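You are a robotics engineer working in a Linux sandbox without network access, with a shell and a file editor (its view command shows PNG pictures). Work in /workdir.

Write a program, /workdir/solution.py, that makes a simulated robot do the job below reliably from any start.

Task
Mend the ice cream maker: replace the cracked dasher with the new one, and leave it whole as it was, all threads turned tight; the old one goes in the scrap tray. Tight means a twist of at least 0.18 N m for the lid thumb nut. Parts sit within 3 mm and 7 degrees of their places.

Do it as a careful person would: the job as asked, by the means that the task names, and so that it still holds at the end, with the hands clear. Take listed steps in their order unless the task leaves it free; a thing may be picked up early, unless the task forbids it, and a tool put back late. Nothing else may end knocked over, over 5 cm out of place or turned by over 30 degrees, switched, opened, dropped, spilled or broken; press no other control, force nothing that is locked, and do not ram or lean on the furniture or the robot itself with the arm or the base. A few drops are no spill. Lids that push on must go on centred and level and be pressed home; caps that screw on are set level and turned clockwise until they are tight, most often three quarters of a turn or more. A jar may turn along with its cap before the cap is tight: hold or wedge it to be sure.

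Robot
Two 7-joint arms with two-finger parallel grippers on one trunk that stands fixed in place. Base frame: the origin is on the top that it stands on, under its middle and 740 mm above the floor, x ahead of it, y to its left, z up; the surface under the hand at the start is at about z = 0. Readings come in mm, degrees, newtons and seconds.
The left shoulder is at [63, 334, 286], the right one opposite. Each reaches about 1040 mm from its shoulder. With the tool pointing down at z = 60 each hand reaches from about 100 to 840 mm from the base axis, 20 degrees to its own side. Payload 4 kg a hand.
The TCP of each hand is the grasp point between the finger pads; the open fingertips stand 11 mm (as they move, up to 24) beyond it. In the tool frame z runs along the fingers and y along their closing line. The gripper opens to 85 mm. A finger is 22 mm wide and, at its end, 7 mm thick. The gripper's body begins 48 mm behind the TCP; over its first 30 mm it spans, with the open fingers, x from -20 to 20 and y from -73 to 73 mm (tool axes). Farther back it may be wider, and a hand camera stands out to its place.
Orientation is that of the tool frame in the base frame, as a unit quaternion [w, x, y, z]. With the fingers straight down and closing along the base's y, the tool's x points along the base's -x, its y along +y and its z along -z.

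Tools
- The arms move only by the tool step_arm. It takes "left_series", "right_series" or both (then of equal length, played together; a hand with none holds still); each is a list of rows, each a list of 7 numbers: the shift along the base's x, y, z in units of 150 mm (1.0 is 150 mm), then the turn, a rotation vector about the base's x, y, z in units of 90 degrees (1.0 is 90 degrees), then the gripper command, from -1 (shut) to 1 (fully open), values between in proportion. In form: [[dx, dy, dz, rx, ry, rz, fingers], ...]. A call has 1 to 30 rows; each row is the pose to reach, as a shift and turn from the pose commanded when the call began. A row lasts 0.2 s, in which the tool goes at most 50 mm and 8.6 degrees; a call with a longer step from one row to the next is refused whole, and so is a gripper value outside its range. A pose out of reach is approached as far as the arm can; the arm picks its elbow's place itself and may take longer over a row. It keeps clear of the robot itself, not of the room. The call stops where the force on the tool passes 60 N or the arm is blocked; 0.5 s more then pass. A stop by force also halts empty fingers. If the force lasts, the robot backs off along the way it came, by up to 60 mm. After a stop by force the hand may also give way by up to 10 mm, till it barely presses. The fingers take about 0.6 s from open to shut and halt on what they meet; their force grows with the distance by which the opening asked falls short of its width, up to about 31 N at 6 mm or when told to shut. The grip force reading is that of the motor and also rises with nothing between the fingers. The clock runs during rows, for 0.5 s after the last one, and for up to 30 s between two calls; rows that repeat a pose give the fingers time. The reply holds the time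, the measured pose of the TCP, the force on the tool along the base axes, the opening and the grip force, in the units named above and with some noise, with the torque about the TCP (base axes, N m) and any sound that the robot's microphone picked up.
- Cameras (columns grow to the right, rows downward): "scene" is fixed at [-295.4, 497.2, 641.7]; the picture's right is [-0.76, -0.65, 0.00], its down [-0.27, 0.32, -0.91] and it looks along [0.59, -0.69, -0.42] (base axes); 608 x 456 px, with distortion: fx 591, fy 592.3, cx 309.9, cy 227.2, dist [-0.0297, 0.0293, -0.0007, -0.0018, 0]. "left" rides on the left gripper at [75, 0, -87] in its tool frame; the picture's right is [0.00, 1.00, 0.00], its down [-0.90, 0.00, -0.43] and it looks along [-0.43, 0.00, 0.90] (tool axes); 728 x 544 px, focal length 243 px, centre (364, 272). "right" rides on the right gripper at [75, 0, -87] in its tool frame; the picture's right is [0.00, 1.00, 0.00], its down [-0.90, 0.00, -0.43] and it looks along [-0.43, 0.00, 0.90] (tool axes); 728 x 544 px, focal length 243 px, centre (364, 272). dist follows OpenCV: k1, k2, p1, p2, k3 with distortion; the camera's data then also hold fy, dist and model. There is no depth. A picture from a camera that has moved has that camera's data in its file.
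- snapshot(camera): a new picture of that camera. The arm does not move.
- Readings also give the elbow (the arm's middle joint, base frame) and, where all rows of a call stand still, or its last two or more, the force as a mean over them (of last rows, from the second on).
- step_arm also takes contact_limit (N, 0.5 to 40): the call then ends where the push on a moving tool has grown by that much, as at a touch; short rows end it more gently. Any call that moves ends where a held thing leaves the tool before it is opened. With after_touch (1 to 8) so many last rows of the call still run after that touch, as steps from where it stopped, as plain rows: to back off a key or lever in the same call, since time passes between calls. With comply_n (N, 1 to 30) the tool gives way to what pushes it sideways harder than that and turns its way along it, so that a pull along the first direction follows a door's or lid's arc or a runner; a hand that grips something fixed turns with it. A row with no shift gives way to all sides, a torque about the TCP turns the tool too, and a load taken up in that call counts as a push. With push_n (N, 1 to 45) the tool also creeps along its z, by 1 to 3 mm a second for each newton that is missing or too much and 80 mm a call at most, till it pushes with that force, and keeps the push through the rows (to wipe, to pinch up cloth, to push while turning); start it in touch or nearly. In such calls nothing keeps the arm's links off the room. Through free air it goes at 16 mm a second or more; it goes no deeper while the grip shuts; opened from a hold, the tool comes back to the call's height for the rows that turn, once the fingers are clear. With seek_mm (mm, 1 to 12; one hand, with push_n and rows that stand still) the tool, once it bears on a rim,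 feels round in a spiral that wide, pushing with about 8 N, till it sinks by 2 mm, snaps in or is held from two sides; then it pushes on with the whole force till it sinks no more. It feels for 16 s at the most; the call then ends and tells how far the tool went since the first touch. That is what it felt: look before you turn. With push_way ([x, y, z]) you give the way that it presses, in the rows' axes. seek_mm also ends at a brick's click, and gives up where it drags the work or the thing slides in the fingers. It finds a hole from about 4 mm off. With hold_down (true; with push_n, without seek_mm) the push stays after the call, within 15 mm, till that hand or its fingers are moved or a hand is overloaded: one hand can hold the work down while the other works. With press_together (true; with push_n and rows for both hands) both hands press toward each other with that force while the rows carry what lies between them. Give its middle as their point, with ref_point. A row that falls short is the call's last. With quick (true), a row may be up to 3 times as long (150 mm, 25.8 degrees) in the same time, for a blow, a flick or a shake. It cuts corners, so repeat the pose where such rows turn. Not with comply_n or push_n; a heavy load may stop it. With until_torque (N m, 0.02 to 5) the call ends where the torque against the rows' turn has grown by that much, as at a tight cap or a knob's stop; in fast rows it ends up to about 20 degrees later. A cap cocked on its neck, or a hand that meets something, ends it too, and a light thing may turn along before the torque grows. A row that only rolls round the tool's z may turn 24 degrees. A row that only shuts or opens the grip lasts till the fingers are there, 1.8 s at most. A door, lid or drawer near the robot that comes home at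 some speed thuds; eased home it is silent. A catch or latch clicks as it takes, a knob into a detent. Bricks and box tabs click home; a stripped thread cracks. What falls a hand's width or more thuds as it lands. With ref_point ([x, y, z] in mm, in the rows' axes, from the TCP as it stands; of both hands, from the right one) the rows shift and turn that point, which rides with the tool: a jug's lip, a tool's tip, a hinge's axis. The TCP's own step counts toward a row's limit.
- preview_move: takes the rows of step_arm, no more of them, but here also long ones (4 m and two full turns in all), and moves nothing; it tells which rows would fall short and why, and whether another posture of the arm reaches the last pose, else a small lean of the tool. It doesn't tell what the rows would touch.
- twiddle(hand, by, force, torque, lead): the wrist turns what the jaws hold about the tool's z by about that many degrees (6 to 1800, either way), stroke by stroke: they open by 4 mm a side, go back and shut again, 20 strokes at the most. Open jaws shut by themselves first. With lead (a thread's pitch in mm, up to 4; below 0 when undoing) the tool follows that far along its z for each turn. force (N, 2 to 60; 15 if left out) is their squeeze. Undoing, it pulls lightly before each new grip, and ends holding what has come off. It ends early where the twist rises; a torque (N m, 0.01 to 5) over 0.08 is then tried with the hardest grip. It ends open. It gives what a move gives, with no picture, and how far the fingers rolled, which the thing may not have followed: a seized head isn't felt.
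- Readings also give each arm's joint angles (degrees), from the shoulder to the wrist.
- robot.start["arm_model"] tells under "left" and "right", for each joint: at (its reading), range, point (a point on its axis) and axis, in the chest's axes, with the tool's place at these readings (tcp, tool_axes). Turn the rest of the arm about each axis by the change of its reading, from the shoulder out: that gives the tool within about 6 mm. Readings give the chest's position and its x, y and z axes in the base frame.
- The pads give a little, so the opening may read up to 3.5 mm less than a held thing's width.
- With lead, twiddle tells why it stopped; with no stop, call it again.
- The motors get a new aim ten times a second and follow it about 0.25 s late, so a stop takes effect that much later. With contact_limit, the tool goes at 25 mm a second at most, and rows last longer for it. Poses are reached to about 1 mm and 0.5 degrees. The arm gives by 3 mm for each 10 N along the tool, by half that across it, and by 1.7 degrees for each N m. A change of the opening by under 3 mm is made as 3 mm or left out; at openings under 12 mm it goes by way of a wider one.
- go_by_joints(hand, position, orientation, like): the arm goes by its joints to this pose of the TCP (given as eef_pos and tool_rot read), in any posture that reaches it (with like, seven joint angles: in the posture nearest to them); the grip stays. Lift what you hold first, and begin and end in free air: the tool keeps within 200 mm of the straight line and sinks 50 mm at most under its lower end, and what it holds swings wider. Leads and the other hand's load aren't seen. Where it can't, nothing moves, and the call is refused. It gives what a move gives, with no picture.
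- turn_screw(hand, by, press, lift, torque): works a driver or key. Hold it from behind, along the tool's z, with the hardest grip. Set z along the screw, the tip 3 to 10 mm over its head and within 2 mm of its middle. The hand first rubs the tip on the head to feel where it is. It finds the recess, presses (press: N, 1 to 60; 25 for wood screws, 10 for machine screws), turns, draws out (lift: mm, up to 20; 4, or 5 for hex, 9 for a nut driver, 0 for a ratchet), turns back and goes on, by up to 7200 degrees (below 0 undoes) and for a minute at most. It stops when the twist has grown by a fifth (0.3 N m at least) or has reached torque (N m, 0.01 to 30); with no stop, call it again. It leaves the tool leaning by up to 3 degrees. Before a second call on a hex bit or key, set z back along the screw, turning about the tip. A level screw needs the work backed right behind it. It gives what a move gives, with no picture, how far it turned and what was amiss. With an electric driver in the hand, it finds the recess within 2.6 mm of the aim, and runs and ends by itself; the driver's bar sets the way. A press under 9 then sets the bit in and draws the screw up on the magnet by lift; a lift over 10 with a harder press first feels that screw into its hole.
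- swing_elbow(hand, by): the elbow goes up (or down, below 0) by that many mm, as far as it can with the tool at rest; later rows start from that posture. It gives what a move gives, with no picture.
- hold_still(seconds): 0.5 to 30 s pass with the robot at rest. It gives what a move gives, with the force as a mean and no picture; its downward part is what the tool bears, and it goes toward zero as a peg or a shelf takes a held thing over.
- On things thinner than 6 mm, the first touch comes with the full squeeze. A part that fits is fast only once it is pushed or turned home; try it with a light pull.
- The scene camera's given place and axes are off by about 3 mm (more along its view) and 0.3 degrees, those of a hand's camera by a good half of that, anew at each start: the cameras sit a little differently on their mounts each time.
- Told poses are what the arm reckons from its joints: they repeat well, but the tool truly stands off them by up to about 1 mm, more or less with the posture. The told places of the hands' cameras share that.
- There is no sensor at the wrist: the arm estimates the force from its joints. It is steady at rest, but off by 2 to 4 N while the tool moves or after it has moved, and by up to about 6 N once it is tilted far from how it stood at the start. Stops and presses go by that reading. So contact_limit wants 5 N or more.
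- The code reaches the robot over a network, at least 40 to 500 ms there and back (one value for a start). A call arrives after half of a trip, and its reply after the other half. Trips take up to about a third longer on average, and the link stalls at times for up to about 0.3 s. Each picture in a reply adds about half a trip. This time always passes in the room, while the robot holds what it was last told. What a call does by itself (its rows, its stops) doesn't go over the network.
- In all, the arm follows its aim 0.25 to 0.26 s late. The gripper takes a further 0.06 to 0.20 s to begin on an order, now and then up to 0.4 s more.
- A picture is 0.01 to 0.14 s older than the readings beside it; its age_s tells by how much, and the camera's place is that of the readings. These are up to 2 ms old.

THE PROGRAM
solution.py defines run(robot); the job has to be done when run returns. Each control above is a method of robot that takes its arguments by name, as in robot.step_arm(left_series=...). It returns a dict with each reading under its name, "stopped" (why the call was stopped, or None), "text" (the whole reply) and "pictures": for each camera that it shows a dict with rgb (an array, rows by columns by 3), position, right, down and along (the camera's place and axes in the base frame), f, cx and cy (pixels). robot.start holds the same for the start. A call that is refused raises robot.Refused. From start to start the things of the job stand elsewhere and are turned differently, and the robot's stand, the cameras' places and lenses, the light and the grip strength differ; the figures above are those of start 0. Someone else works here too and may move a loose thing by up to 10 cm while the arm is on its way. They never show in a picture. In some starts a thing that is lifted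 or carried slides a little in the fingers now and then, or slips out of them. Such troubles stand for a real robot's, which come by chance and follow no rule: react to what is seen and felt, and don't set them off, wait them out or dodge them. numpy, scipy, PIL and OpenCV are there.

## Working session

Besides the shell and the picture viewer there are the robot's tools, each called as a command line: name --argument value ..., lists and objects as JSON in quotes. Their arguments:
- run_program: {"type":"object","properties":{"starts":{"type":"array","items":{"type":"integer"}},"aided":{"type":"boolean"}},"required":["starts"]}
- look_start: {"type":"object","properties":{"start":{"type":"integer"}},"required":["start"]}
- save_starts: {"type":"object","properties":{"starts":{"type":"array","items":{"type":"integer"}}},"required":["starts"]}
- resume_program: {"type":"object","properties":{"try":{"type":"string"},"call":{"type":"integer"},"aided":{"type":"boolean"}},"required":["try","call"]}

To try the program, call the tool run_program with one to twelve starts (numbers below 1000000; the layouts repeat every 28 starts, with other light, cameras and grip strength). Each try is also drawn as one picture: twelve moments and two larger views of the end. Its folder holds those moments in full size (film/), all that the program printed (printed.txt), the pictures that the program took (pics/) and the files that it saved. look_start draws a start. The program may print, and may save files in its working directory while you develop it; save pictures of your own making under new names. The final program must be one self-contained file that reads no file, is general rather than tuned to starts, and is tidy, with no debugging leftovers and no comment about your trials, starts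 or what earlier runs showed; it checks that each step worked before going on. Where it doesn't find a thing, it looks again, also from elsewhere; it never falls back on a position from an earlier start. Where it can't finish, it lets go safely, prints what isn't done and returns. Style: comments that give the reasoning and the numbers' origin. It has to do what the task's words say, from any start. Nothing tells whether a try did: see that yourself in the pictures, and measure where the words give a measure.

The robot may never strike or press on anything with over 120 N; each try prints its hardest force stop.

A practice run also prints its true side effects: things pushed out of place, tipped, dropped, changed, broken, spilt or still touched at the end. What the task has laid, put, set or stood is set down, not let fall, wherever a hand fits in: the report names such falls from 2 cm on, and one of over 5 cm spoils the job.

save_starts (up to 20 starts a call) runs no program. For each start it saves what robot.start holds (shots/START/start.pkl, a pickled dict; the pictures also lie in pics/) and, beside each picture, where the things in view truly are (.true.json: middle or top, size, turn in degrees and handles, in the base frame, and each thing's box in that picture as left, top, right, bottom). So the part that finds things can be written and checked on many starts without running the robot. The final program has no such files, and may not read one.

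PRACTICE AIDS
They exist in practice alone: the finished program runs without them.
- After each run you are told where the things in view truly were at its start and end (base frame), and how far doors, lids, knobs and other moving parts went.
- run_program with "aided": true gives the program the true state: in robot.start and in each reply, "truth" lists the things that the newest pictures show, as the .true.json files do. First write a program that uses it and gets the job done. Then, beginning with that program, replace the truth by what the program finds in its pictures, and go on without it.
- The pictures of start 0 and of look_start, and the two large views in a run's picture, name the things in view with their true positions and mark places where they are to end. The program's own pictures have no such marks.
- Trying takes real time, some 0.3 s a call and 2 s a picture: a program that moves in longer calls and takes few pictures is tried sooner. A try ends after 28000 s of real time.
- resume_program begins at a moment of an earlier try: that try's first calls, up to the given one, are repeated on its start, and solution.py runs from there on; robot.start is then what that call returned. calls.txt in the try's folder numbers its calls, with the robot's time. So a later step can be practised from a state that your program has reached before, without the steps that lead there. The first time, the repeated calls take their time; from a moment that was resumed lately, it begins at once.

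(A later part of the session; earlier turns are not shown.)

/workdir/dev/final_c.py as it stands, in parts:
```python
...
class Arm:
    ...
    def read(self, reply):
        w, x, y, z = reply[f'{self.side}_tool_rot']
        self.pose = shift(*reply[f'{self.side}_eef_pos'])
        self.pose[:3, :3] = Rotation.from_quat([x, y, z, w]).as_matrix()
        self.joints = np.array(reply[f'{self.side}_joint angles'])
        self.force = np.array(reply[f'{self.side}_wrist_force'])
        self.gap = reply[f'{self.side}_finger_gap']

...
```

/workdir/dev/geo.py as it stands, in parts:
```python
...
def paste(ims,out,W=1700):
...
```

```bash
cd /workdir && sed -n 720,1130p solution.py
```

```text
        world = self.world
        known = [other for other in world.things if not other.lost and other is not thing]
        carried = [part for part in known if part.on is thing and (thing is world.holder or part not in world.dashers)]
        scene = [(other, other.pose) for other in known + [TRUNK] if other not in carried and not other.root.lost]
        return Shape([(thing, np.eye(4))] + [(part, part.local) for part in carried], scene)

    def follow(self, thing, view):
        """Correct a thing's pose by one picture; False if it is not about where it was."""
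        if isinstance(thing.on, Arm):  # it can slide and tip between the pads
            frame, play = thing.on.pose @ shift(z=PINCH), np.array([1.5, 0.1, 1.5, 0.3, 3, 1.5])
        elif thing.on in (self.world.tub, self.world.holder):  # a dasher tips and turns on its foot
            frame, play = thing.pose, np.array([0.4, 0.4, 0.3, 3, 3, 5])
        else:
            frame, play = shift(*thing.pose[:3, 3]), np.array([4, 4, 0.2, 0, 0, 3])
        # Mostly nothing has moved: a wider search counts only where it fits clearly better.
        shape = self.shape(thing)
        pose, share = shape.fit([view], thing.pose, frame, play / 4)
        for spread in (1, 3):
            steps = RANDOM.normal(0, spread, (3000, 6)) * play
            poses = frame @ motion(steps[:, :3], steps[:, 3:]) @ inv(frame) @ thing.pose
            wider = shape.fit([view], poses[shape.match([view], poses, 3, 200).argmax()], frame, play)
            if wider[1] > share + 0.06 and shape.overlap(wider[0][None])[0] < 6:
                pose, share = wider
        if share < ENOUGH[isinstance(thing, Part)]:
            return False
        thing.rest(thing.on, pose)
        return True

    def guesses(self, thing, shape, views, askew):
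        """Random poses that each lay a point of the thing's edges on the rim of a patch of its colour."""
        colour, sights, count = thing.pieces[0].colour, [], 30000
        for view in views:
            patches = (view.colours[colour] > 0.5).astype(np.uint8)
            rays = view.rays(np.argwhere((patches - cv2.erode(patches, None)) & view.free)[:, ::-1])
            eyes = np.tile(view.camera[:3, 3], (len(rays), 1))
            unexplained = stands_out(colour, view.cast(eyes + rays, shape.scene)[1])
            sights.append(np.c_[eyes, rays][unexplained & (rays[:, 2] < -0.1)])
        if not sum(map(len, sights)):
            return np.zeros((0, 4, 4))
        eyes, rays = np.split(RANDOM.choice(np.vstack(sights), count), 2, axis=1)
        poses = turn(z=RANDOM.uniform(0, 360, count)) @ RANDOM.choice(thing.stances, count)
        if askew:  # caught on something, at most on top of the tub
            poses = shift(z=150 * RANDOM.random(count) ** 2) @ turn(*RANDOM.normal(0, 15, (2, count))) @ poses
        points = apply(poses, RANDOM.choice(shape.rows[shape.rows[:, 11] == colour, None, :3], count))[:, 0]
        poses = shift(*(eyes + rays * (points - eyes)[:, 2:] / rays[:, 2:] - points).T) @ poses
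        return poses[insets(thing.centre(poses), self.world.table).min(1) > -50][:12000]

    @staticmethod
    def climb(thing, shape, views, poses, play):
        """Better the poses by random steps that grow smaller, going on with ever fewer of them.

        Now and then a step goes far along one of the thing's own axes, as a straight edge fits anywhere along itself.
        """
        scale = play * np.repeat([1, 115 / norm(thing.high - thing.low)], 3)  # a turn moves the rim as far as a shift
        poses = poses[np.argsort(-shape.match(views, poses, 7, 60))[:800]]
        for keep, mm in ((160, 7), (80, 15), (60, 5), (40, 4), (24, 3), (16, 2), (12, 1.5), (10, 1)):
            poses = poses[shape.overlap(poses) < 8 + mm]
            if not len(poses):
                break
            poses = poses[:keep, None]
            steps = RANDOM.standard_cauchy((len(poses), 6 + 600 // keep, 6)) * scale * mm / 2
            steps[:, 0] = 0
            pivots = shift(*np.moveaxis(thing.centre(poses), -1, 0)) @ turn(z=yaw_of(poses))
            poses = pivots @ motion(steps[..., :3], steps[..., 3:]) @ inv(pivots) @ poses
            blur, count = min(1.5 + mm / 1.5, 6), int(80 + 300 / mm)
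            scores = shape.match(views, poses.reshape(-1, 4, 4), blur, count).reshape(len(poses), -1)
            poses = poses[np.arange(len(poses)), scores.argmax(1)][np.argsort(-scores.max(1))]
            marks = apply(poses, thing.corners[[0, -1]]).reshape(len(poses), 1, -1)
            poses = poses[~np.tril(norm(marks - marks[:, 0], axis=2) < 6, -1).any(1)]  # of alike ones, the best
        return poses

    def find(self, thing, views):
        """The pose at which the pictures show a thing, or None.

        It may be where it was or lie flat in one of its stances; a part may also have dropped onto
        the machine or lie askew. The freer a guess is, the better it has to fit.
        """
        shape, is_part = self.shape(thing), isinstance(thing, Part)
        kinds = [(self.guesses(thing, shape, views, False), FLAT, 0.02)]
        if is_part:
            steps = RANDOM.normal(0, (3, 3, 8, 5, 5, 180), (3000, 6))
            offsets = motion(steps[:, :3], steps[:, 3:] * (1, 1, 0)) @ turn(z=steps[:, 5])
            seats = self.world.tub.pose @ thing.seat @ offsets
            kinds += [(seats, np.ones(6) / 2, 0.04), (self.guesses(thing, shape, views, True), np.ones(6), 0.07)]
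        guesses = [] if thing.local is None else [(thing.pose, 0.3 * FLAT, 0.0)]
        for poses, play, handicap in kinds:  # most things look much the same half a turn round, so that is tried too
            poses = self.climb(thing, shape, views, poses, play)
            guesses += [(pose, 5 * play, handicap) for pose in (*poses[:5], *poses[:2] @ turn(z=180))]
        best, most = None, FOUND
        for guess, play, handicap in guesses:
            # Without mistrust, any stray edge would pass for a thing that is all but hidden.
            pose, share = shape.fit(views, guess, shift(*thing.centre(guess)), play, mistrust=0.1)
            if share - handicap > most and shape.overlap(pose[None])[0] < 6:
                best, most = pose, share - handicap
        return best

# ------------------------------------------------------------------------------------- planning

# Balls (x, y, z, radius in the tool frame) round the half-open fingers, the gripper's body,
# the camera on its bracket and the wrist.
HAND_BALLS = np.array([(0, 34, 8, 16), (0, -34, 8, 16), (0, 46, -22, 20), (0, -46, -22, 20),
                       (0, 50, -60, 26), (0, -50, -60, 26), (0, 0, -85, 42), (0, 0, -130, 46),
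                       (80, 20, -100, 29), (80, -20, -100, 29), (45, 0, -125, 26),
                       (0, 0, -185, 72), (0, 0, -250, 52)], float)
LINK_RADIUS = 55.0
# The arms' columns, and the camera mast that leans back from between them.
COLUMNS = [cylinder(PALE, 50, (0, 340), 60, y) for y in (330, -330)]
MAST = [cylinder(PLAIN, 65, (0, 130)), box(PLAIN, (-22, 22), (-22, 22), (0, 800), shift(15) @ turn(y=-12.5))]
TRUNK = Thing('trunk', COLUMNS + MAST, local=np.eye(4))
WRIST_FLIP = 50.0  # degrees; postures further apart than this are not joined by a straight move
STEEPEST = 75.0  # degrees; the most that a hand may lean
HOVER = 60.0  # a hand this high over its work has it in the middle of its picture
PEEK = shift(x=-100)  # the lid hides the tub from the camera unless the hand stands back so far


def insets(points, corners):
    """How far points lie within each side of a convex outline whose corners run anticlockwise."""
    sides = np.roll(corners, -1, axis=0) - corners
    inward = sides[:, ::-1] * [-1, 1] / norm(sides, axis=1)[:, None]
    return points[..., :2] @ inward.T - (corners * inward).sum(1)


def finger_points(width):
    """Points on the fingers, from shut on a width to open round it. From 7 mm at the tip they thicken 1 in 2."""
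    tip, inner, outer = fingertip(width), width / 2 + 3, (width + SPARE) / 2 + 7
    profile = [(y, tip) for y in np.linspace(inner, outer, 7)]  # so close that the tray's thin wall is not missed
    profile += [(inner, tip - 18), *[(outer + 1 + up / 2, tip - up) for up in (6, 12, 20)]]
    return np.array([(x, side * y, z) for x in (-11, 0, 11) for side in (1, -1) for y, z in profile])


def lean_cost(tools, limit):
    """What it costs to lean the hand, the more so if one finger is lower than the other."""
    lean = lean_of(tools)
    cost = lean / 25 + (np.maximum(lean - 45, 0) / 12) ** 2 + 5 * np.abs(tools[..., 2, 1])
    return np.where(lean < limit, cost, np.inf)


class Planner:
    """Chooses hands, grasps, places and ways that are within reach and clear of everything."""

    def __init__(self, world, arms):
        self.world, self.arms, self.last = world, arms, None
        self.doubt = 0.0  # so much chance is added to the costs, so that a plan that failed is not repeated
        self.blocked = []  # tool poses that a hand did not reach, as something unseen was in the way

    def other(self, arm):
        return self.arms[arm is self.arms[0]]

    @staticmethod
    def balls(arm, postures, part=None, held=None):
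        """Centres (per posture) and radii of balls round an arm, its hand and the part it holds."""
        tools, joints = arm.forward(postures)
        upper_arm, forearm = (np.linspace(joints[:, k], joints[:, k + 2], 7, axis=1) for k in (1, 3))
        centres = [apply(tools, HAND_BALLS[:, :3]), upper_arm[:, 3:], forearm[:, 1:]]
        radii = [HAND_BALLS[:, 3], np.full(10, LINK_RADIUS)]
        if part is not None:
            centres.append(apply(tools @ held, part.points))
            radii.append(np.full(len(part.points), 4.0))
        return np.concatenate(centres, 1), np.concatenate(radii)

    def clearance(self, balls, ignore=()):
        """For each posture, the least distance of its balls from the things on the table."""
        centres, radii = balls
        things = [thing for thing in self.world.placed()
                  if thing not in ignore and thing.root not in ignore and not isinstance(thing.on, Arm)]
        return (np.min([thing.distance(centres) for thing in things + [TRUNK]], axis=0) - radii).min(-1)

    def room(self, balls, ignore=()):
        """Like clearance, with the table itself and a wall along its edge behind the leaflet."""
        centres, radii = balls
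        room = np.minimum(self.clearance(balls, ignore), (centres[..., 2] - radii).min(-1))
        if self.world.leaflet.local is None:
            return room
        corners = self.world.table
        wall = np.argmax((corners - np.roll(corners, -1, axis=0)) @ self.world.leaflet.pose[:2, 0])
        return np.minimum(room, (insets(centres, corners)[..., wall] - radii).min(-1))

    def fingers_fit(self, tools, width, part):
        """Whether the fingertips have room at each tool pose, the part itself aside."""
        return self.room((apply(tools, finger_points(width)), 0.0), [part]) > 1

    def rests(self, arm):
        """Where an idle arm may wait, and its balls there; further outward it leaves the other more room."""
        outward, out = np.array([(0, 190), (0, 300), (35, 220), (60, 290), (85, 340)]).T
        poses = shift(*arm.shoulder[:2]) @ turn(z=arm.sign * outward) @ shift(out, 0, 400) @ turn(z=180) @ DOWN
        centres, radii = self.balls(arm, arm.inverse(poses))
        room = self.room((centres, radii), self.world.parts)
        free = room >= min(40, room[:2].min())
        return poses[free], (centres[free], radii)

    @staticmethod
    def between(balls, others):
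        """The gap between two arms, for each posture of the one and each of the other."""
        gaps = norm(balls[0][:, None, :, None] - others[0][:, None], axis=-1)
        return (gaps - balls[1][:, None] - others[1]).min((2, 3))

    def cost(self, arm, tools, lift=0.0, part=None, held=None, base=None):
        """How awkward it is to work on a part at each tool pose, coming and going from `lift` above it.

        If the part is `held` (its pose in the hand), it has to keep clear of all but its base, too.
        """
        high = arm.inverse(shift(z=lift) @ tools)
        low = arm.inverse(tools, high)
        cost = np.where(np.abs(high - low).max(1) < WRIST_FLIP, self.doubt * RANDOM.random(len(tools)), np.inf)
        for tool in self.blocked:
            cost += 8 * (norm((tools - tool)[:, :3, 3], axis=1) < 20) * (np.abs(tools[:, :3, 1] @ tool[:3, 1]) > 0.8)
        others = self.rests(self.other(arm))[1]
        for postures, height in ((low, 0), (high, lift)):
            cost += arm.strain(postures) / 2
            fit = np.isfinite(cost)
            if fit.any():
                centres, radii = self.balls(arm, postures[fit])
                gaps = self.between((centres, radii), others)
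                first = 0 if height else 2  # at work the fingertips are checked apart
                room = self.room((centres[:, first:], radii[first:]), [part])
                if held is not None:
                    points = apply(shift(z=height) @ tools[fit] @ held, part.points)
                    room = np.minimum(room, self.clearance((points, 4.0), [part, base]))
                cost[fit] += np.where((room > 6) & (gaps.max(1) > 25),
                                      np.maximum(30 - room, 0) / 15 + (gaps < 60).sum(1) / 8, np.inf)
        return cost

    def goal(self, arm, part, held, width, base, places, costs):
        """The best of some places on a base (None: the table) for a part held so, and its cost."""
        fitting = base is self.world.tub
        lift = part.lift if fitting else HOVER
        tools = (places if base is None else base.pose @ places) @ inv(held)
        start, postures = part.pose @ inv(held), arm.inverse(tools)
        # If the wrist has to turn over on the way, the part is swung high and wide of the straight line.
        bulge = arm.forward((arm.inverse(start[None]) + postures) / 2)[0] - (start + tools) / 2
        costs = costs + (norm(bulge[:, :3, 3], axis=1) / 120) ** 2
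        costs += lean_cost(tools, part.lean if fitting else STEEPEST)
        likely = np.argsort(costs + arm.strain(postures))[:40]
        places, tools, costs = places[likely], tools[likely], costs[likely]
        costs = costs + self.cost(arm, tools, lift, part, held, base)
        if fitting and part is self.world.lid:
            costs += self.cost(arm, shift(z=lift) @ tools @ PEEK, 0, part, held) / 4
        costs[~self.fingers_fit(shift(z=3) @ tools, width, part)] = np.inf
        return places[costs.argmin()], costs.min()

    def bounds(self, part, grips, base, places, costs):
        """For each grip, the least that it can cost to put a part at one of some places."""
        return (costs + lean_cost(places @ grips[:, None], part.lean if base is self.world.tub else STEEPEST)).min(1)

    def grips(self, part, grasp, pose):
        """A grasp's tool poses that come from above, each drawn back until the hand has room, and their costs."""
        limit = 3 if part.threaded else part.lean if part.on is self.world.tub else STEEPEST
        costs = grasp.cost + lean_cost(pose @ grasp.tools, limit)
        grips = grasp.tools[np.isfinite(costs), None] @ shift(z=-np.arange(18))
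        free = self.fingers_fit(pose @ grips, grasp.width, part)
        free &= (part.distance(apply(grips, finger_points(grasp.width)), np.eye(4)) > 1).all(-1)
        free &= (part.distance(apply(grips, HAND_BALLS[2:, :3]), np.eye(4)) > HAND_BALLS[2:, 3]).all(-1)
        pads = np.array(list(product((-9, 0, 9), [grasp.width / 2 - 1], fingertip(grasp.width) - np.arange(4, 24, 2))))
        free &= (part.distance(apply(grips, pads), np.eye(4)) < 0).any(-1)  # they still get 4 mm of the part
        some = np.flatnonzero(free.any(1))
        back = free[some].argmax(1)
        return grips[some, back], costs[np.isfinite(costs)][some] + back / 5

    def carry(self, part, base, places, costs):
        """The hand, its pose in the part's frame and the width to take a part by, so that it can be put
        at one of the places; None if there is no such way."""
        choices = []
        if isinstance(part.on, Arm):
            choices.append((0.0, 0.0, part.on, inv(part.local), part.width))
        for grasp in [] if choices else part.grasps:
            grips, own = self.grips(part, grasp, part.pose)
            bounds = self.bounds(part, grips, base, places, costs)
            for arm in self.arms if len(grips) else []:
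                taking = self.cost(arm, part.pose @ grips, part.lift if part.on is self.world.tub else HOVER, part)
                taking += own + (arm is not self.last) / 2 + 5 * arm.glare
                if part in self.world.nuts and self.world.tub in (part.on, base):
                    taking += self.sweep(arm, part)[2]
                choices += zip(taking + bounds, taking, repeat(arm), grips, repeat(grasp.width))
        best, least = None, np.inf
        for bound, taking, arm, grip, width in sorted(choices, key=lambda choice: choice[0])[:150]:
            if bound < least:
                cost = taking + self.goal(arm, part, inv(grip), width, base, places, costs)[1]
                if cost < least:
                    best, least = (arm, grip, width), cost
        return best

    def sweep(self, arm, nut):
        """The widest range of the hand's yaw that is free over a nut's stud, and its cost."""
        tool = shift(*(self.world.tub.pose @ nut.seat @ nut.grasps[0].tools[0])[:3, 3])
        heading = -arm.sign * arm.inverse((tool @ DOWN)[None])[0, 0]
        yaws = heading + np.arange(-160, 161, 10)  # the last joint is at 0 with the camera outward
        costs = self.cost(arm, tool @ turn(z=yaws + 180) @ DOWN, nut.lift, nut)
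        edges = np.flatnonzero(np.diff(np.r_[0, np.isfinite(costs), 0])).reshape(-1, 2)
        first, end = max(edges, key=lambda edge: edge[1] - edge[0], default=(0, 0))
        if end - first < 13:  # strokes under 120 degrees leave no margin at their ends
            return 0.0, 0.0, np.inf
        return yaws[first], yaws[end - 1], costs[first:end].min() + 33 / (end - first)

    def spots(self, part, stance):
        """Free places on the table for a part in a stance, and their costs: the nearer the tub, the better."""
        x, y, yaw = np.array(list(product(range(160, 760, 30), range(-690, 691, 30), range(0, 360, 45)))).T
        places = shift(x, y) @ turn(z=yaw) @ stance
        outline = apply(places, part.points[ConvexHull(apply(stance, part.points)[:, :2]).vertices])
        inside = insets(outline, self.world.table).min((1, 2)) > 50
        places, outline = places[inside], outline[inside]
        outline = np.concatenate([outline, (outline + part.centre(places)[:, None]) / 2], axis=1)
        room = np.min([self.clearance((outline + (0, 0, z), 0.0), [part]) for z in (0, 100)], axis=0)  # ears overhang
        way = norm(part.centre(places)[:, :2] - self.world.tub.pose[:2, 3], axis=1)
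        costs = np.where(room > 20, np.maximum(70 - room, 0) / 25 + way / 180, np.inf)
        best = np.argsort(costs)[:900]
        return places[best], costs[best]

    def onward(self, part, places, goals):
        """What it costs, at each of some places of one stance, to take a part anew and bring it to a goal."""
        costs = np.full(len(places), 30.0)
        for grasp, goal in product(part.grasps, goals):
            grips, own = self.grips(part, grasp, places[0])
            likely = np.argsort(own + self.bounds(part, grips, *goal))[:6] if len(grips) else []
            for arm, best in product(self.arms, likely):
                cost = own[best] + self.goal(arm, part, inv(grips[best]), grasp.width, *goal)[1]
                better = costs > cost + 1
                if better.any():
                    taking = self.cost(arm, places[better] @ grips[best], HOVER, part)
                    costs[better] = np.minimum(costs[better], cost + taking)
        return costs

    def shove(self, part):
        """A hand, a pose for its shut fingers behind a part and a level way to push it into the open; or None."""
        points, corners = apply(part.pose, part.points), apply(part.pose, part.corners)
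        floor, lift = max(corners[:, 2].min(), 0), corners[:, 2].max() + 40
        points[:, 2] = np.maximum(points[:, 2], floor + 10)
        yaw, lean = np.array(list(product(range(0, 360, 15), range(-48, 61, 12)))).T
        hands = turn(z=yaw) @ DOWN @ turn(y=lean) @ shift(z=-fingertip(0))
        hands[:, :3, 3] += part.centre(part.pose) * (1, 1, 0)
        hands[:, 2, 3] += floor + 3 + 11 * np.abs(hands[:, 2, 0])  # the fingertips' lower corner stays 3 mm up
        best, least = None, np.inf
        for way in np.array(ring(45, 16))[:, :3, 3] if floor < 8 else []:
            room = self.clearance((points + np.linspace(0, 1, 5)[:, None, None] * way, 0.0), [part])
            if room.min() < min(room[0], 10) - 3 or insets(points + way, self.world.table).min() < 30:
                continue
            starts = shift(*np.outer(way, np.linspace(-3, 0, 30))) @ hands[:, None]
            touching = (part.distance(apply(starts, finger_points(0))) < 1).any(-1)
            tools = starts[np.arange(len(hands)), touching.argmax(1) - 1]
            worth = min(room[-1], 60) / 10 - norm(points.mean(0) + way - (400, 0, 0)) / 40  # room, and easy reach
            costs = np.where(touching.any(1), lean_cost(tools, STEEPEST) - worth, np.inf)
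            for arm in self.arms:
                both = costs + sum(np.where(self.fingers_fit(poses, 0, part), self.cost(arm, poses, lift, part), np.inf)
                                   for poses in (tools, shift(*way) @ tools))
                if both.min() < least:
                    best, least = (arm, tools[both.argmin()], lift, way), both.min()
        return best

    def outlook(self, point, height, views):
        """A hand, and a pose for it at about that height, that shows a point from a new side; or None."""
        x, y, z, yaw = np.array([(*step[:2, 3], z, yaw) for radius in (110, 220, 330) for step in ring(radius, 8)
                                 for z in (0, 70, 140) for yaw in range(0, 360, 45)]).T
        tools = shift(point[0] + x, point[1] + y, height + z) @ turn(z=yaw) @ DOWN
        right, down, along = apply(inv(tools @ CAMERA), point[None])[:, 0].T
        # The fingers fill the picture's lower part, and its borders would cut a thing off.
        unseen = (down > 0.15 * along) | (down < -0.7 * along) | (np.abs(right) > along)
        distances = [norm((tools @ CAMERA - view.camera)[:, :2, 3], axis=1) for view in views]
        novelty = np.min(distances, axis=0, initial=200)
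        costs = np.hypot(x, y) / 40 + z / 40 + 8 * unseen - novelty / 40
        costs = np.array([costs + self.cost(arm, tools, 0, *arm.burden) + 5 * arm.glare + 3 * bool(arm.load)
                          + (arm is not self.last) for arm in self.arms])
        side, best = np.unravel_index(costs.argmin(), costs.shape)
        return (self.arms[side], tools[best]) if np.isfinite(costs[side, best]) else None

    def route(self, arm, target):
        """The way to a pose in free air: how far to rise straight, then the postures to pass."""
        other = self.other(arm)
        others = self.balls(other, other.joints[None], *other.burden)
        rises = (40, 80, 130, 190, 260)
        upright, end = arm.inverse(arm.pose[None], arm.joints)[0], arm.inverse(target[None])[0]
        starts, lower = [(0, arm.joints)], upright
        for rise in rises:
            higher = arm.inverse((shift(z=rise) @ arm.pose)[None], lower)
            if np.isinf(arm.strain(higher)[0]) or np.abs(higher - lower).max() > WRIST_FLIP:
                break
            lower = higher[0]
            starts.append((rise, lower))
        # Detours: high in front of the arm, above the target, or with the shoulder raised.
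        middles = arm.inverse(np.array([shift(*arm.shoulder[:2]) @ shift(out, 0, z) @ DOWN
                                        for out, z in ((400, 340), (500, 380), (330, 460))]))
        middles[:, [0, 6]] = (upright + end)[[0, 6]] / 2
        raised = -np.eye(7)[1]
        middles = [(300, posture) for posture in (*middles, arm.joints + 20 * raised)]
        ends = [(rise + 20, arm.inverse((shift(z=rise) @ target)[None], end)[0]) for rise in rises]
        ends += [(100 + 8 * angle, end + angle * raised) for angle in (12, 24, 36)]
        # If those fail: along the fingers, and by way of chance postures.
        ends += [(700 + back, arm.inverse((target @ shift(z=-back))[None], end)[0]) for back in (60, 130)]
        chance = np.linspace(upright, end, 120) + 15 * raised + RANDOM.normal(0, (25, 15, 0, 20, 30, 30, 30), (120, 7))
        middles += [(1500, posture) for posture in chance[np.isfinite(arm.strain(chance))]]
        ends = [stop for stop in ends if np.isfinite(arm.strain(stop[1][None])[0])]
        ways = [[stop for stop in (*way, (0, end)) if stop] for way in product(starts, [None] + middles, [None] + ends)]

        def gaps(postures):
            balls = self.balls(arm, postures, *arm.burden)
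            return np.minimum(self.room(balls), self.between(balls, others)[:, 0])

        @cache
        def spare(first, last):
            """How much more than 25 mm a leg keeps clear. Near its ends, a way need be no wider than they are."""
            postures = np.linspace(first, last, 40)
            track = arm.forward(postures)[0][:, :2, 3]
            near = ramp(norm(track[:, None] - [arm.pose[:2, 3], target[:2, 3]], axis=2), 150, 50)
            found, wanted = gaps(postures), 25 - (near * np.maximum(29 - given, 0)).max(1)
            if arm.load:  # a part is best carried over the table
                found = np.minimum(found, np.maximum(insets(track, self.world.table).min(1) + 200 * near.max(1), 6))
            return np.where(found < np.minimum(wanted, 5), -np.inf, found - wanted).min()

        given, best, most = gaps(np.array([arm.joints, end])), None, -np.inf
        for way in sorted(ways, key=lambda way: sum(stop[0] for stop in way)):
            if most > (0 if sum(stop[0] for stop in way) < 1500 else -15):
                break
            legs = [(tuple(a[1]), tuple(b[1])) for a, b in zip(way, way[1:])]
```

```bash
cd /workdir && cat dev/build.sh; python -m pycodestyle --max-line-length=120 solution.py 2>&1 | head; python -m pyflakes solution.py 2>&1 | head; awk 'length>120' solution.py | wc -l; grep -n -B4 '^# -----' solution.py | cut -c1-70; ls runs | sed 's/.*start//' | sort -n | uniq | tr '\n' ' '; ls shots 2>/dev/null | sort -n | tr '\n' ' '
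```

```text
cd /workdir; cat dev/src/[0-9]*.py "$@" > solution.py; python3 -c "import ast;ast.parse(open('/workdir/solution.py').read())"; python3 -m pyflakes solution.py 2>/dev/null | head
python3.13: No module named pycodestyle
python3.13: No module named pyflakes
0
25-class Trouble(Exception):
26-    """A step did not go as expected; the text says what was seen o
27-
28-
29:# -----------------------------------------------------------------
--
77-
78-DOWN = np.diag([-1.0, 1.0, -1.0, 1.0])  # fingers straight down, cl
79-
80-
81:# -----------------------------------------------------------------
--
312-            thing.threaded = thing.threaded and thing.on is self.t
313-            if thing.threaded:
314-                thing.local = thing.seat
315-
316:# ----------------------------------------------------------------
--
487-            raise Trouble(f'the fingers closed to {found:.0f} mm i
488-
489-
490-
491:# ----------------------------------------------------------------
--
812-            if share - handicap > most and shape.overlap(pose[None
813-                best, most = pose, share - handicap
814-        return best
815-
816:# ----------------------------------------------------------------
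--
1158-        self.travel(arm, target)
1159-
1160-
1161-
1162:# ---------------------------------------------------------------
0 1 2 3 4 5 6 7 8 9 10 11 12 13 14 15 16 19 21 22 23 24 25 26 27 28 29 31 32 34 35 36 37 38 39 40 43 45 46 48 57 59 60 62 63 64 65 66 68 70 71 73 74 75 76 77 78 79 80 81 82 83 84 85 86 87 88 89 90 91 92 93 94 95 96 97 98 99 100 101 102 103 104 105 106 107 108 109 110 111 112 113 114 115 200 201 202 203 204 205 206 207 208 209 210 211 212 213 214 215 216 217 218 219 220 221 222 223 224 225 226 227 228 229 230 231 232 233 234 235 236 237 238 239 240 241 242 243 244 245 246 247 248 249 250 251 280 281 282 283 284 286 287 288 289 290 291 292 293 295 296 298 300 301 302 303 304 305 306 307 1003 2014 3025 4036 5047 6058 7069 8080 0 1 2 3 4 5 6 7 8 9 10 11 12 13 14 15 16 17 18 19 20 21 22 23 24 25 26 27 
```

```bash
cd /workdir && python - <<'E'
import re, ast
old = open('dev/final_c.py').read()
new = re.sub(r'\n+(# -{20,})', r'\n\n\n\1', old)
assert ast.dump(ast.parse(old)) == ast.dump(ast.parse(new))
open('solution.py', 'w').write(new)
open('dev/final_d.py', 'w').write(new)
E
diff dev/final_c.py solution.py; md5sum solution.py
```

```text
315a316
> 
490d490
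< 
815a816
> 
1159d1159
< 
555f2d0aea5130d02c48e3a5b8fe3157  solution.py
```

run_program --starts '[285,294,297,299,319,324,334,317,333,310,311,318]'

```text
start 285: the program ran to its end; ended at 1000 s after 464 calls; force stops 0; side effects: none; picture: runs/074_start285/film.png
truly, at the start (base frame, mm): ice cream tub middle [294.0, -157.0, 68.0], turned -109.0 degrees; new dasher middle [337.0, -387.0, 82.0], turned -129.0 degrees; ice cream lid middle [294.0, -157.0, 134.0], turned -109.0 degrees; ice cream crank middle [287.0, -179.0, 176.0], turned -109.0 degrees; lid thumb nut middle [322.0, -74.0, 132.0], turned -109.0 degrees; lid thumb nut middle [266.0, -241.0, 132.0], turned -109.0 degrees; cracked dasher middle [294.0, -157.0, 94.0], turned -109.0 degrees; scrap top [277.0, 136.0, 4.0], turned -56.0 degrees; ice cream leaflet middle [588.0, -165.0, 133.0], turned -103.0 degrees; dasher holder middle [337.0, -387.0, 11.0], turned -129.0 degrees; scrap tray middle [277.0, 136.0, 15.0], turned -56.0 degrees
truly, at the end (base frame, mm): ice cream tub middle [292.0, -157.0, 68.0], turned -110.0 degrees; new dasher middle [292.0, -157.0, 94.0], turned -110.0 degrees; ice cream lid middle [293.0, -157.0, 134.0], turned -110.0 degrees; ice cream crank middle [285.0, -179.0, 176.0], turned -110.0 degrees; lid thumb nut middle [322.0, -74.0, 131.0], turned 176.0 degrees; lid thumb nut middle [262.0, -240.0, 131.0], turned 121.0 degrees; cracked dasher middle [278.0, 134.0, 9.0], turned 33.0 degrees; ice cream leaflet middle [588.0, -165.0, 133.0], turned -103.0 degrees; dasher holder middle [337.0, -387.0, 11.0], turned -129.0 degrees; scrap tray middle [277.0, 136.0, 15.0], turned -56.0 degrees
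Trying to put on the lid: the lid slipped out of the fingers.
Trying to screw the first thumb nut tight: the first thumb nut stops -1 mm off its seat.

start 294: the program ran to its end; ended at 824 s after 435 calls; force stops 0; side effects: none; picture: runs/074_start294/film.png
truly, at the start (base frame, mm): ice cream tub middle [365.0, -149.0, 68.0], turned -164.0 degrees; new dasher middle [335.0, -422.0, 82.0], turned -110.0 degrees; ice cream lid middle [365.0, -149.0, 134.0], turned -164.0 degrees; ice cream crank middle [343.0, -155.0, 176.0], turned -164.0 degrees; lid thumb nut middle [450.0, -125.0, 132.0], turned -164.0 degrees; lid thumb nut middle [281.0, -173.0, 132.0], turned -164.0 degrees; cracked dasher middle [365.0, -149.0, 94.0], turned -164.0 degrees; scrap top [410.0, 152.0, 4.0], turned -127.0 degrees; ice cream leaflet middle [617.0, -198.0, 133.0], turned -91.0 degrees; scrap tray middle [410.0, 152.0, 15.0], turned -127.0 degrees; dasher holder middle [335.0, -422.0, 11.0], turned -110.0 degrees
truly, at the end (base frame, mm): ice cream tub middle [365.0, -147.0, 68.0], turned -165.0 degrees; new dasher middle [366.0, -146.0, 94.0], turned 15.0 degrees; ice cream lid middle [366.0, -146.0, 134.0], turned -165.0 degrees; ice cream crank middle [345.0, -151.0, 176.0], turned -165.0 degrees; lid thumb nut middle [450.0, -125.0, 131.0], turned 142.0 degrees; lid thumb nut middle [280.0, -170.0, 131.0], turned 128.0 degrees; cracked dasher middle [410.0, 152.0, 9.0], turned 143.0 degrees; scrap top [410.0, 152.0, 4.0], turned -127.0 degrees; ice cream leaflet middle [617.0, -198.0, 133.0], turned -91.0 degrees; dasher holder middle [335.0, -422.0, 11.0], turned -110.0 degrees; scrap tray middle [410.0, 152.0, 15.0], turned -127.0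 degrees

start 297: the program ran to its end; ended at 852 s after 428 calls; force stops 0; side effects: none; picture: runs/074_start297/film.png
truly, at the start (base frame, mm): ice cream tub middle [312.0, -168.0, 68.0], turned -112.0 degrees; new dasher middle [399.0, -411.0, 82.0], turned -88.0 degrees; ice cream lid middle [312.0, -168.0, 134.0], turned -112.0 degrees; ice cream crank middle [304.0, -189.0, 176.0], turned -112.0 degrees; lid thumb nut middle [345.0, -86.0, 132.0], turned -112.0 degrees; lid thumb nut middle [280.0, -249.0, 132.0], turned -112.0 degrees; cracked dasher middle [312.0, -168.0, 94.0], turned -112.0 degrees; scrap top [495.0, 131.0, 4.0], turned -87.0 degrees; scrap tray middle [495.0, 131.0, 15.0], turned -87.0 degrees; ice cream leaflet middle [590.0, -267.0, 133.0], turned -80.0 degrees; dasher holder middle [399.0, -411.0, 11.0], turned -88.0 degrees
truly, at the end (base frame, mm): ice cream tub middle [312.0, -168.0, 68.0], turned -112.0 degrees; new dasher middle [312.0, -167.0, 94.0], turned -112.0 degrees; ice cream lid middle [313.0, -167.0, 134.0], turned -112.0 degrees; ice cream crank middle [304.0, -188.0, 176.0], turned -112.0 degrees; lid thumb nut middle [345.0, -86.0, 131.0], turned -166.0 degrees; lid thumb nut middle [280.0, -249.0, 131.0], turned -156.0 degrees; cracked dasher middle [496.0, 130.0, 9.0], turned 3.0 degrees; scrap top [495.0, 131.0, 4.0], turned -87.0 degrees; ice cream leaflet middle [590.0, -267.0, 133.0], turned -80.0 degrees; dasher holder middle [398.0, -411.0, 11.0], turned -88.0 degrees; scrap tray middle [495.0, 131.0, 15.0], turned -87.0 degrees
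Trying to lay the cracked dasher in the scrap tray: the cracked dasher slipped out of the fingers.

start 299: the program ran to its end; ended at 794 s after 375 calls; force stops 0; side effects: none; picture: runs/074_start299/film.png
truly, at the start (base frame, mm): ice cream tub middle [317.0, -168.0, 68.0], turned -61.0 degrees; new dasher middle [285.0, -412.0, 82.0], turned -65.0 degrees; ice cream lid middle [317.0, -168.0, 134.0], turned -61.0 degrees; ice cream crank middle [328.0, -187.0, 176.0], turned -61.0 degrees; lid thumb nut middle [274.0, -91.0, 132.0], turned -61.0 degrees; lid thumb nut middle [360.0, -244.0, 132.0], turned -61.0 degrees; cracked dasher middle [317.0, -168.0, 94.0], turned -61.0 degrees; scrap top [313.0, 196.0, 4.0], turned -112.0 degrees; ice cream leaflet middle [646.0, -158.0, 133.0], turned -84.0 degrees; dasher holder middle [285.0, -412.0, 11.0], turned -65.0 degrees; scrap tray middle [313.0, 196.0, 15.0], turned -112.0 degrees
truly, at the end (base frame, mm): ice cream tub middle [317.0, -168.0, 68.0], turned -61.0 degrees; new dasher middle [316.0, -168.0, 94.0], turned -61.0 degrees; ice cream lid middle [317.0, -168.0, 134.0], turned -61.0 degrees; ice cream crank middle [328.0, -187.0, 176.0], turned -61.0 degrees; lid thumb nut middle [274.0, -91.0, 131.0], turned -50.0 degrees; lid thumb nut middle [359.0, -245.0, 131.0], turned -170.0 degrees; cracked dasher middle [313.0, 195.0, 9.0], turned -22.0 degrees; scrap top [313.0, 196.0, 4.0], turned -112.0 degrees; dasher holder middle [285.0, -412.0, 11.0], turned -65.0 degrees; ice cream leaflet middle [646.0, -158.0, 133.0], turned -84.0 degrees; scrap tray middle [313.0, 196.0, 15.0], turned -112.0 degrees

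start 319: the program ran to its end; ended at 807 s after 415 calls; force stops 0; side effects: none; picture: runs/074_start319/film.png
truly, at the start (base frame, mm): ice cream tub middle [369.0, -402.0, 68.0], turned -73.0 degrees; new dasher middle [106.0, -487.0, 82.0], turned -106.0 degrees; ice cream lid middle [369.0, -402.0, 134.0], turned -73.0 degrees; ice cream crank middle [376.0, -423.0, 176.0], turned -73.0 degrees; lid thumb nut middle [344.0, -317.0, 132.0], turned -73.0 degrees; lid thumb nut middle [395.0, -486.0, 132.0], turned -73.0 degrees; cracked dasher middle [369.0, -402.0, 94.0], turned -73.0 degrees; scrap top [337.0, -142.0, 4.0], turned 98.0 degrees; ice cream leaflet middle [631.0, -186.0, 133.0], turned -92.0 degrees; scrap tray middle [337.0, -142.0, 15.0], turned 98.0 degrees
truly, at the end (base frame, mm): ice cream tub middle [370.0, -402.0, 68.0], turned -74.0 degrees; new dasher middle [370.0, -402.0, 94.0], turned -74.0 degrees; ice cream lid middle [370.0, -403.0, 134.0], turned -74.0 degrees; ice cream crank middle [376.0, -423.0, 176.0], turned -74.0 degrees; lid thumb nut middle [345.0, -317.0, 131.0], turned -158.0 degrees; lid thumb nut middle [394.0, -486.0, 131.0], turned -96.0 degrees; cracked dasher middle [336.0, -132.0, 9.0], turned 8.0 degrees; scrap top [337.0, -142.0, 4.0], turned 98.0 degrees; scrap tray middle [337.0, -142.0, 15.0], turned 98.0 degrees; dasher holder middle [105.0, -487.0, 11.0], turned -106.0 degrees; ice cream leaflet middle [631.0, -186.0, 133.0], turned -92.0 degrees

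start 324: the program ran to its end; ended at 955 s after 469 calls; force stops 0; side effects: none; picture: runs/074_start324/film.png
truly, at the start (base frame, mm): ice cream tub middle [240.0, -137.0, 68.0], turned -80.0 degrees; new dasher middle [241.0, -328.0, 82.0], turned -107.0 degrees; ice cream lid middle [240.0, -137.0, 134.0], turned -80.0 degrees; ice cream crank middle [244.0, -159.0, 176.0], turned -80.0 degrees; lid thumb nut middle [225.0, -50.0, 132.0], turned -80.0 degrees; lid thumb nut middle [255.0, -223.0, 132.0], turned -80.0 degrees; cracked dasher middle [240.0, -137.0, 94.0], turned -80.0 degrees; scrap top [465.0, 196.0, 4.0], turned -107.0 degrees; ice cream leaflet middle [531.0, -175.0, 133.0], turned -72.0 degrees; scrap tray middle [465.0, 196.0, 15.0], turned -107.0 degrees; dasher holder middle [241.0, -328.0, 11.0], turned -107.0 degrees
truly, at the end (base frame, mm): ice cream tub middle [239.0, -136.0, 68.0], turned -80.0 degrees; new dasher middle [239.0, -136.0, 94.0], turned -80.0 degrees; ice cream lid middle [239.0, -136.0, 134.0], turned -80.0 degrees; ice cream crank middle [242.0, -159.0, 176.0], turned -80.0 degrees; lid thumb nut middle [224.0, -50.0, 131.0], turned -139.0 degrees; lid thumb nut middle [254.0, -223.0, 131.0], turned -92.0 degrees; cracked dasher middle [466.0, 198.0, 9.0], turned 163.0 degrees; scrap top [465.0, 196.0, 4.0], turned -107.0 degrees; dasher holder middle [241.0, -328.0, 11.0], turned -107.0 degrees; ice cream leaflet middle [531.0, -175.0, 133.0], turned -72.0 degrees
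Trying to put on the crank: the crank slipped out of the fingers.

start 334: the program ran to its end; ended at 875 s after 475 calls; force stops 0; side effects: none; picture: runs/074_start334/film.png
truly, at the start (base frame, mm): ice cream tub middle [288.0, -82.0, 68.0], turned -149.0 degrees; new dasher middle [189.0, -380.0, 82.0], turned -127.0 degrees; ice cream lid middle [288.0, -82.0, 134.0], turned -149.0 degrees; ice cream crank middle [269.0, -94.0, 176.0], turned -149.0 degrees; lid thumb nut middle [364.0, -37.0, 132.0], turned -149.0 degrees; lid thumb nut middle [213.0, -128.0, 132.0], turned -149.0 degrees; cracked dasher middle [288.0, -82.0, 94.0], turned -149.0 degrees; scrap top [321.0, 256.0, 4.0], turned -90.0 degrees; ice cream leaflet middle [538.0, 6.0, 133.0], turned -91.0 degrees; scrap tray middle [321.0, 256.0, 15.0], turned -90.0 degrees
truly, at the end (base frame, mm): ice cream tub middle [288.0, -83.0, 68.0], turned -149.0 degrees; new dasher middle [289.0, -82.0, 94.0], turned -149.0 degrees; ice cream lid middle [289.0, -82.0, 134.0], turned -149.0 degrees; ice cream crank middle [270.0, -94.0, 176.0], turned -149.0 degrees; lid thumb nut middle [364.0, -38.0, 131.0], turned 165.0 degrees; lid thumb nut middle [213.0, -127.0, 131.0], turned 165.0 degrees; cracked dasher middle [321.0, 256.0, 9.0], turned 180.0 degrees; scrap top [321.0, 256.0, 4.0], turned -90.0 degrees; ice cream leaflet middle [538.0, 6.0, 133.0], turned -91.0 degrees; scrap tray middle [321.0, 256.0, 15.0], turned -90.0 degrees; dasher holder middle [189.0, -380.0, 11.0], turned -127.0 degrees

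start 317: the program ran to its end; ended at 801 s after 397 calls; force stops 0; side effects: none; picture: runs/074_start317/film.png
truly, at the start (base frame, mm): ice cream tub middle [308.0, -78.0, 68.0], turned -113.0 degrees; new dasher middle [196.0, -417.0, 82.0], turned -110.0 degrees; ice cream lid middle [308.0, -78.0, 134.0], turned -113.0 degrees; ice cream crank middle [299.0, -99.0, 176.0], turned -113.0 degrees; lid thumb nut middle [342.0, 3.0, 132.0], turned -113.0 degrees; lid thumb nut middle [274.0, -160.0, 132.0], turned -113.0 degrees; cracked dasher middle [308.0, -78.0, 94.0], turned -113.0 degrees; scrap top [404.0, 193.0, 4.0], turned -107.0 degrees; ice cream leaflet middle [576.0, -170.0, 133.0], turned -102.0 degrees; scrap tray middle [404.0, 193.0, 15.0], turned -107.0 degrees
truly, at the end (base frame, mm): ice cream tub middle [308.0, -78.0, 68.0], turned -113.0 degrees; new dasher middle [307.0, -78.0, 94.0], turned -113.0 degrees; ice cream lid middle [308.0, -79.0, 134.0], turned -114.0 degrees; ice cream crank middle [299.0, -99.0, 176.0], turned -113.0 degrees; lid thumb nut middle [343.0, 2.0, 131.0], turned -156.0 degrees; lid thumb nut middle [273.0, -159.0, 131.0], turned -159.0 degrees; cracked dasher middle [415.0, 184.0, 9.0], turned 13.0 degrees; scrap top [404.0, 193.0, 4.0], turned -107.0 degrees; ice cream leaflet middle [576.0, -170.0, 133.0], turned -102.0 degrees; scrap tray middle [404.0, 193.0, 15.0], turned -107.0 degrees; dasher holder middle [196.0, -417.0, 11.0], turned -110.0 degrees

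start 333: the program ran to its end; ended at 823 s after 410 calls; force stops 0; side effects: none; picture: runs/074_start333/film.png
truly, at the start (base frame, mm): ice cream tub middle [228.0, -197.0, 68.0], turned -15.0 degrees; new dasher middle [211.0, -415.0, 82.0], turned -76.0 degrees; ice cream lid middle [228.0, -197.0, 134.0], turned -15.0 degrees; ice cream crank middle [250.0, -203.0, 176.0], turned -15.0 degrees; lid thumb nut middle [143.0, -173.0, 132.0], turned -15.0 degrees; lid thumb nut middle [313.0, -220.0, 132.0], turned -15.0 degrees; cracked dasher middle [228.0, -197.0, 94.0], turned -15.0 degrees; scrap top [241.0, 42.0, 4.0], turned -101.0 degrees; ice cream leaflet middle [482.0, -199.0, 133.0], turned -86.0 degrees; dasher holder middle [211.0, -415.0, 11.0], turned -76.0 degrees; scrap tray middle [241.0, 42.0, 15.0], turned -101.0 degrees
truly, at the end (base frame, mm): ice cream tub middle [228.0, -198.0, 68.0], turned -16.0 degrees; new dasher middle [228.0, -199.0, 94.0], turned -16.0 degrees; ice cream lid middle [228.0, -199.0, 134.0], turned -16.0 degrees; ice cream crank middle [250.0, -206.0, 176.0], turned -16.0 degrees; lid thumb nut middle [144.0, -173.0, 131.0], turned -26.0 degrees; lid thumb nut middle [313.0, -222.0, 131.0], turned -39.0 degrees; cracked dasher middle [230.0, 50.0, 9.0], turned -162.0 degrees; scrap top [241.0, 43.0, 4.0], turned -101.0 degrees; ice cream leaflet middle [482.0, -199.0, 133.0], turned -86.0 degrees; dasher holder middle [211.0, -415.0, 11.0], turned -76.0 degrees; scrap tray middle [241.0, 43.0, 15.0], turned -101.0 degrees

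start 310: the program ran to its end; ended at 968 s after 466 calls; force stops 0; side effects: none; picture: runs/074_start310/film.png
truly, at the start (base frame, mm): ice cream tub middle [221.0, -120.0, 68.0], turned -142.0 degrees; new dasher middle [245.0, -358.0, 82.0], turned -86.0 degrees; ice cream lid middle [221.0, -120.0, 134.0], turned -142.0 degrees; ice cream crank middle [203.0, -133.0, 176.0], turned -142.0 degrees; lid thumb nut middle [291.0, -66.0, 132.0], turned -142.0 degrees; lid thumb nut middle [152.0, -173.0, 132.0], turned -142.0 degrees; cracked dasher middle [221.0, -120.0, 94.0], turned -142.0 degrees; scrap top [337.0, 133.0, 4.0], turned -113.0 degrees; ice cream leaflet middle [579.0, -226.0, 133.0], turned -80.0 degrees; scrap tray middle [337.0, 133.0, 15.0], turned -113.0 degrees; dasher holder middle [245.0, -358.0, 11.0], turned -86.0 degrees
truly, at the end (base frame, mm): ice cream tub middle [221.0, -121.0, 68.0], turned -143.0 degrees; new dasher middle [221.0, -121.0, 94.0], turned 37.0 degrees; ice cream lid middle [220.0, -121.0, 134.0], turned -143.0 degrees; ice cream crank middle [203.0, -134.0, 176.0], turned -143.0 degrees; lid thumb nut middle [291.0, -67.0, 131.0], turned -167.0 degrees; lid thumb nut middle [151.0, -174.0, 131.0], turned -108.0 degrees; cracked dasher middle [337.0, 132.0, 9.0], turned 157.0 degrees; scrap top [337.0, 133.0, 4.0], turned -113.0 degrees; dasher holder middle [246.0, -358.0, 11.0], turned -86.0 degrees; scrap tray middle [337.0, 133.0, 15.0], turned -113.0 degrees; ice cream leaflet middle [579.0, -226.0, 133.0], turned -80.0 degrees

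start 311: the program ran to its end; ended at 876 s after 414 calls; force stops 0; side effects: none; picture: runs/074_start311/film.png
truly, at the start (base frame, mm): ice cream tub middle [330.0, -184.0, 68.0], turned -105.0 degrees; new dasher middle [193.0, -469.0, 82.0], turned -104.0 degrees; ice cream lid middle [330.0, -184.0, 134.0], turned -105.0 degrees; ice cream crank middle [324.0, -206.0, 176.0], turned -105.0 degrees; lid thumb nut middle [353.0, -99.0, 132.0], turned -105.0 degrees; lid thumb nut middle [307.0, -269.0, 132.0], turned -105.0 degrees; cracked dasher middle [330.0, -184.0, 94.0], turned -105.0 degrees; scrap top [319.0, 99.0, 4.0], turned -99.0 degrees; ice cream leaflet middle [623.0, -120.0, 133.0], turned -92.0 degrees; scrap tray middle [319.0, 99.0, 15.0], turned -99.0 degrees; dasher holder middle [193.0, -469.0, 11.0], turned -104.0 degrees
truly, at the end (base frame, mm): ice cream tub middle [330.0, -183.0, 68.0], turned -105.0 degrees; new dasher middle [331.0, -182.0, 94.0], turned -105.0 degrees; ice cream lid middle [330.0, -182.0, 134.0], turned -105.0 degrees; ice cream crank middle [325.0, -204.0, 176.0], turned -105.0 degrees; lid thumb nut middle [353.0, -98.0, 131.0], turned 167.0 degrees; lid thumb nut middle [307.0, -268.0, 131.0], turned -167.0 degrees; cracked dasher middle [331.0, 92.0, 9.0], turned 21.0 degrees; scrap top [319.0, 99.0, 4.0], turned -99.0 degrees; ice cream leaflet middle [623.0, -120.0, 133.0], turned -92.0 degrees; scrap tray middle [319.0, 99.0, 15.0], turned -99.0 degrees; dasher holder middle [193.0, -469.0, 11.0], turned -104.0 degrees

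start 318: the program ran to its end; ended at 791 s after 404 calls; force stops 0; side effects: none; picture: runs/074_start318/film.png
truly, at the start (base frame, mm): ice cream tub middle [439.0, -168.0, 68.0], turned -98.0 degrees; new dasher middle [451.0, -497.0, 82.0], turned -74.0 degrees; ice cream lid middle [439.0, -168.0, 134.0], turned -98.0 degrees; ice cream crank middle [436.0, -191.0, 176.0], turned -98.0 degrees; lid thumb nut middle [451.0, -81.0, 132.0], turned -98.0 degrees; lid thumb nut middle [427.0, -256.0, 132.0], turned -98.0 degrees; cracked dasher middle [439.0, -168.0, 94.0], turned -98.0 degrees; scrap top [245.0, 71.0, 4.0], turned -66.0 degrees; ice cream leaflet middle [629.0, 43.0, 133.0], turned -43.0 degrees; dasher holder middle [451.0, -497.0, 11.0], turned -74.0 degrees; scrap tray middle [245.0, 71.0, 15.0], turned -66.0 degrees
truly, at the end (base frame, mm): ice cream tub middle [439.0, -168.0, 68.0], turned -98.0 degrees; new dasher middle [439.0, -168.0, 94.0], turned -98.0 degrees; ice cream lid middle [439.0, -168.0, 134.0], turned -98.0 degrees; ice cream crank middle [436.0, -190.0, 176.0], turned -98.0 degrees; lid thumb nut middle [451.0, -81.0, 131.0], turned -108.0 degrees; lid thumb nut middle [426.0, -255.0, 131.0], turned -112.0 degrees; cracked dasher middle [248.0, 67.0, 9.0], turned -157.0 degrees; scrap top [245.0, 71.0, 4.0], turned -66.0 degrees; ice cream leaflet middle [629.0, 43.0, 133.0], turned -43.0 degrees; scrap tray middle [245.0, 71.0, 15.0], turned -66.0 degrees; dasher holder middle [451.0, -497.0, 11.0], turned -74.0 degrees
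```

```bash
cd /workdir && python - <<'E'
from PIL import Image, ImageDraw
starts=[285, 294, 297, 299, 319, 324, 334, 317, 333, 310, 311, 318]
W,H=440,330
im=Image.new('RGB',(W*4,H*3))
for i,s in enumerate(starts):
    p=Image.open(f'runs/074_start{s}/film.png').convert('RGB').crop((692,600,1228,1000)).resize((W,H))
    ImageDraw.Draw(p).rectangle((0,0,34,16),fill=(0,0,0)); ImageDraw.Draw(p).text((4,2),str(s),fill=(255,255,255))
    im.paste(p,((i%4)*W,(i//4)*H))
im.save('/tmp/ends074.png')
E
md5sum solution.py runs/074_start285/solution.py
```

```text
555f2d0aea5130d02c48e3a5b8fe3157  solution.py
555f2d0aea5130d02c48e3a5b8fe3157  runs/074_start285/solution.py
```

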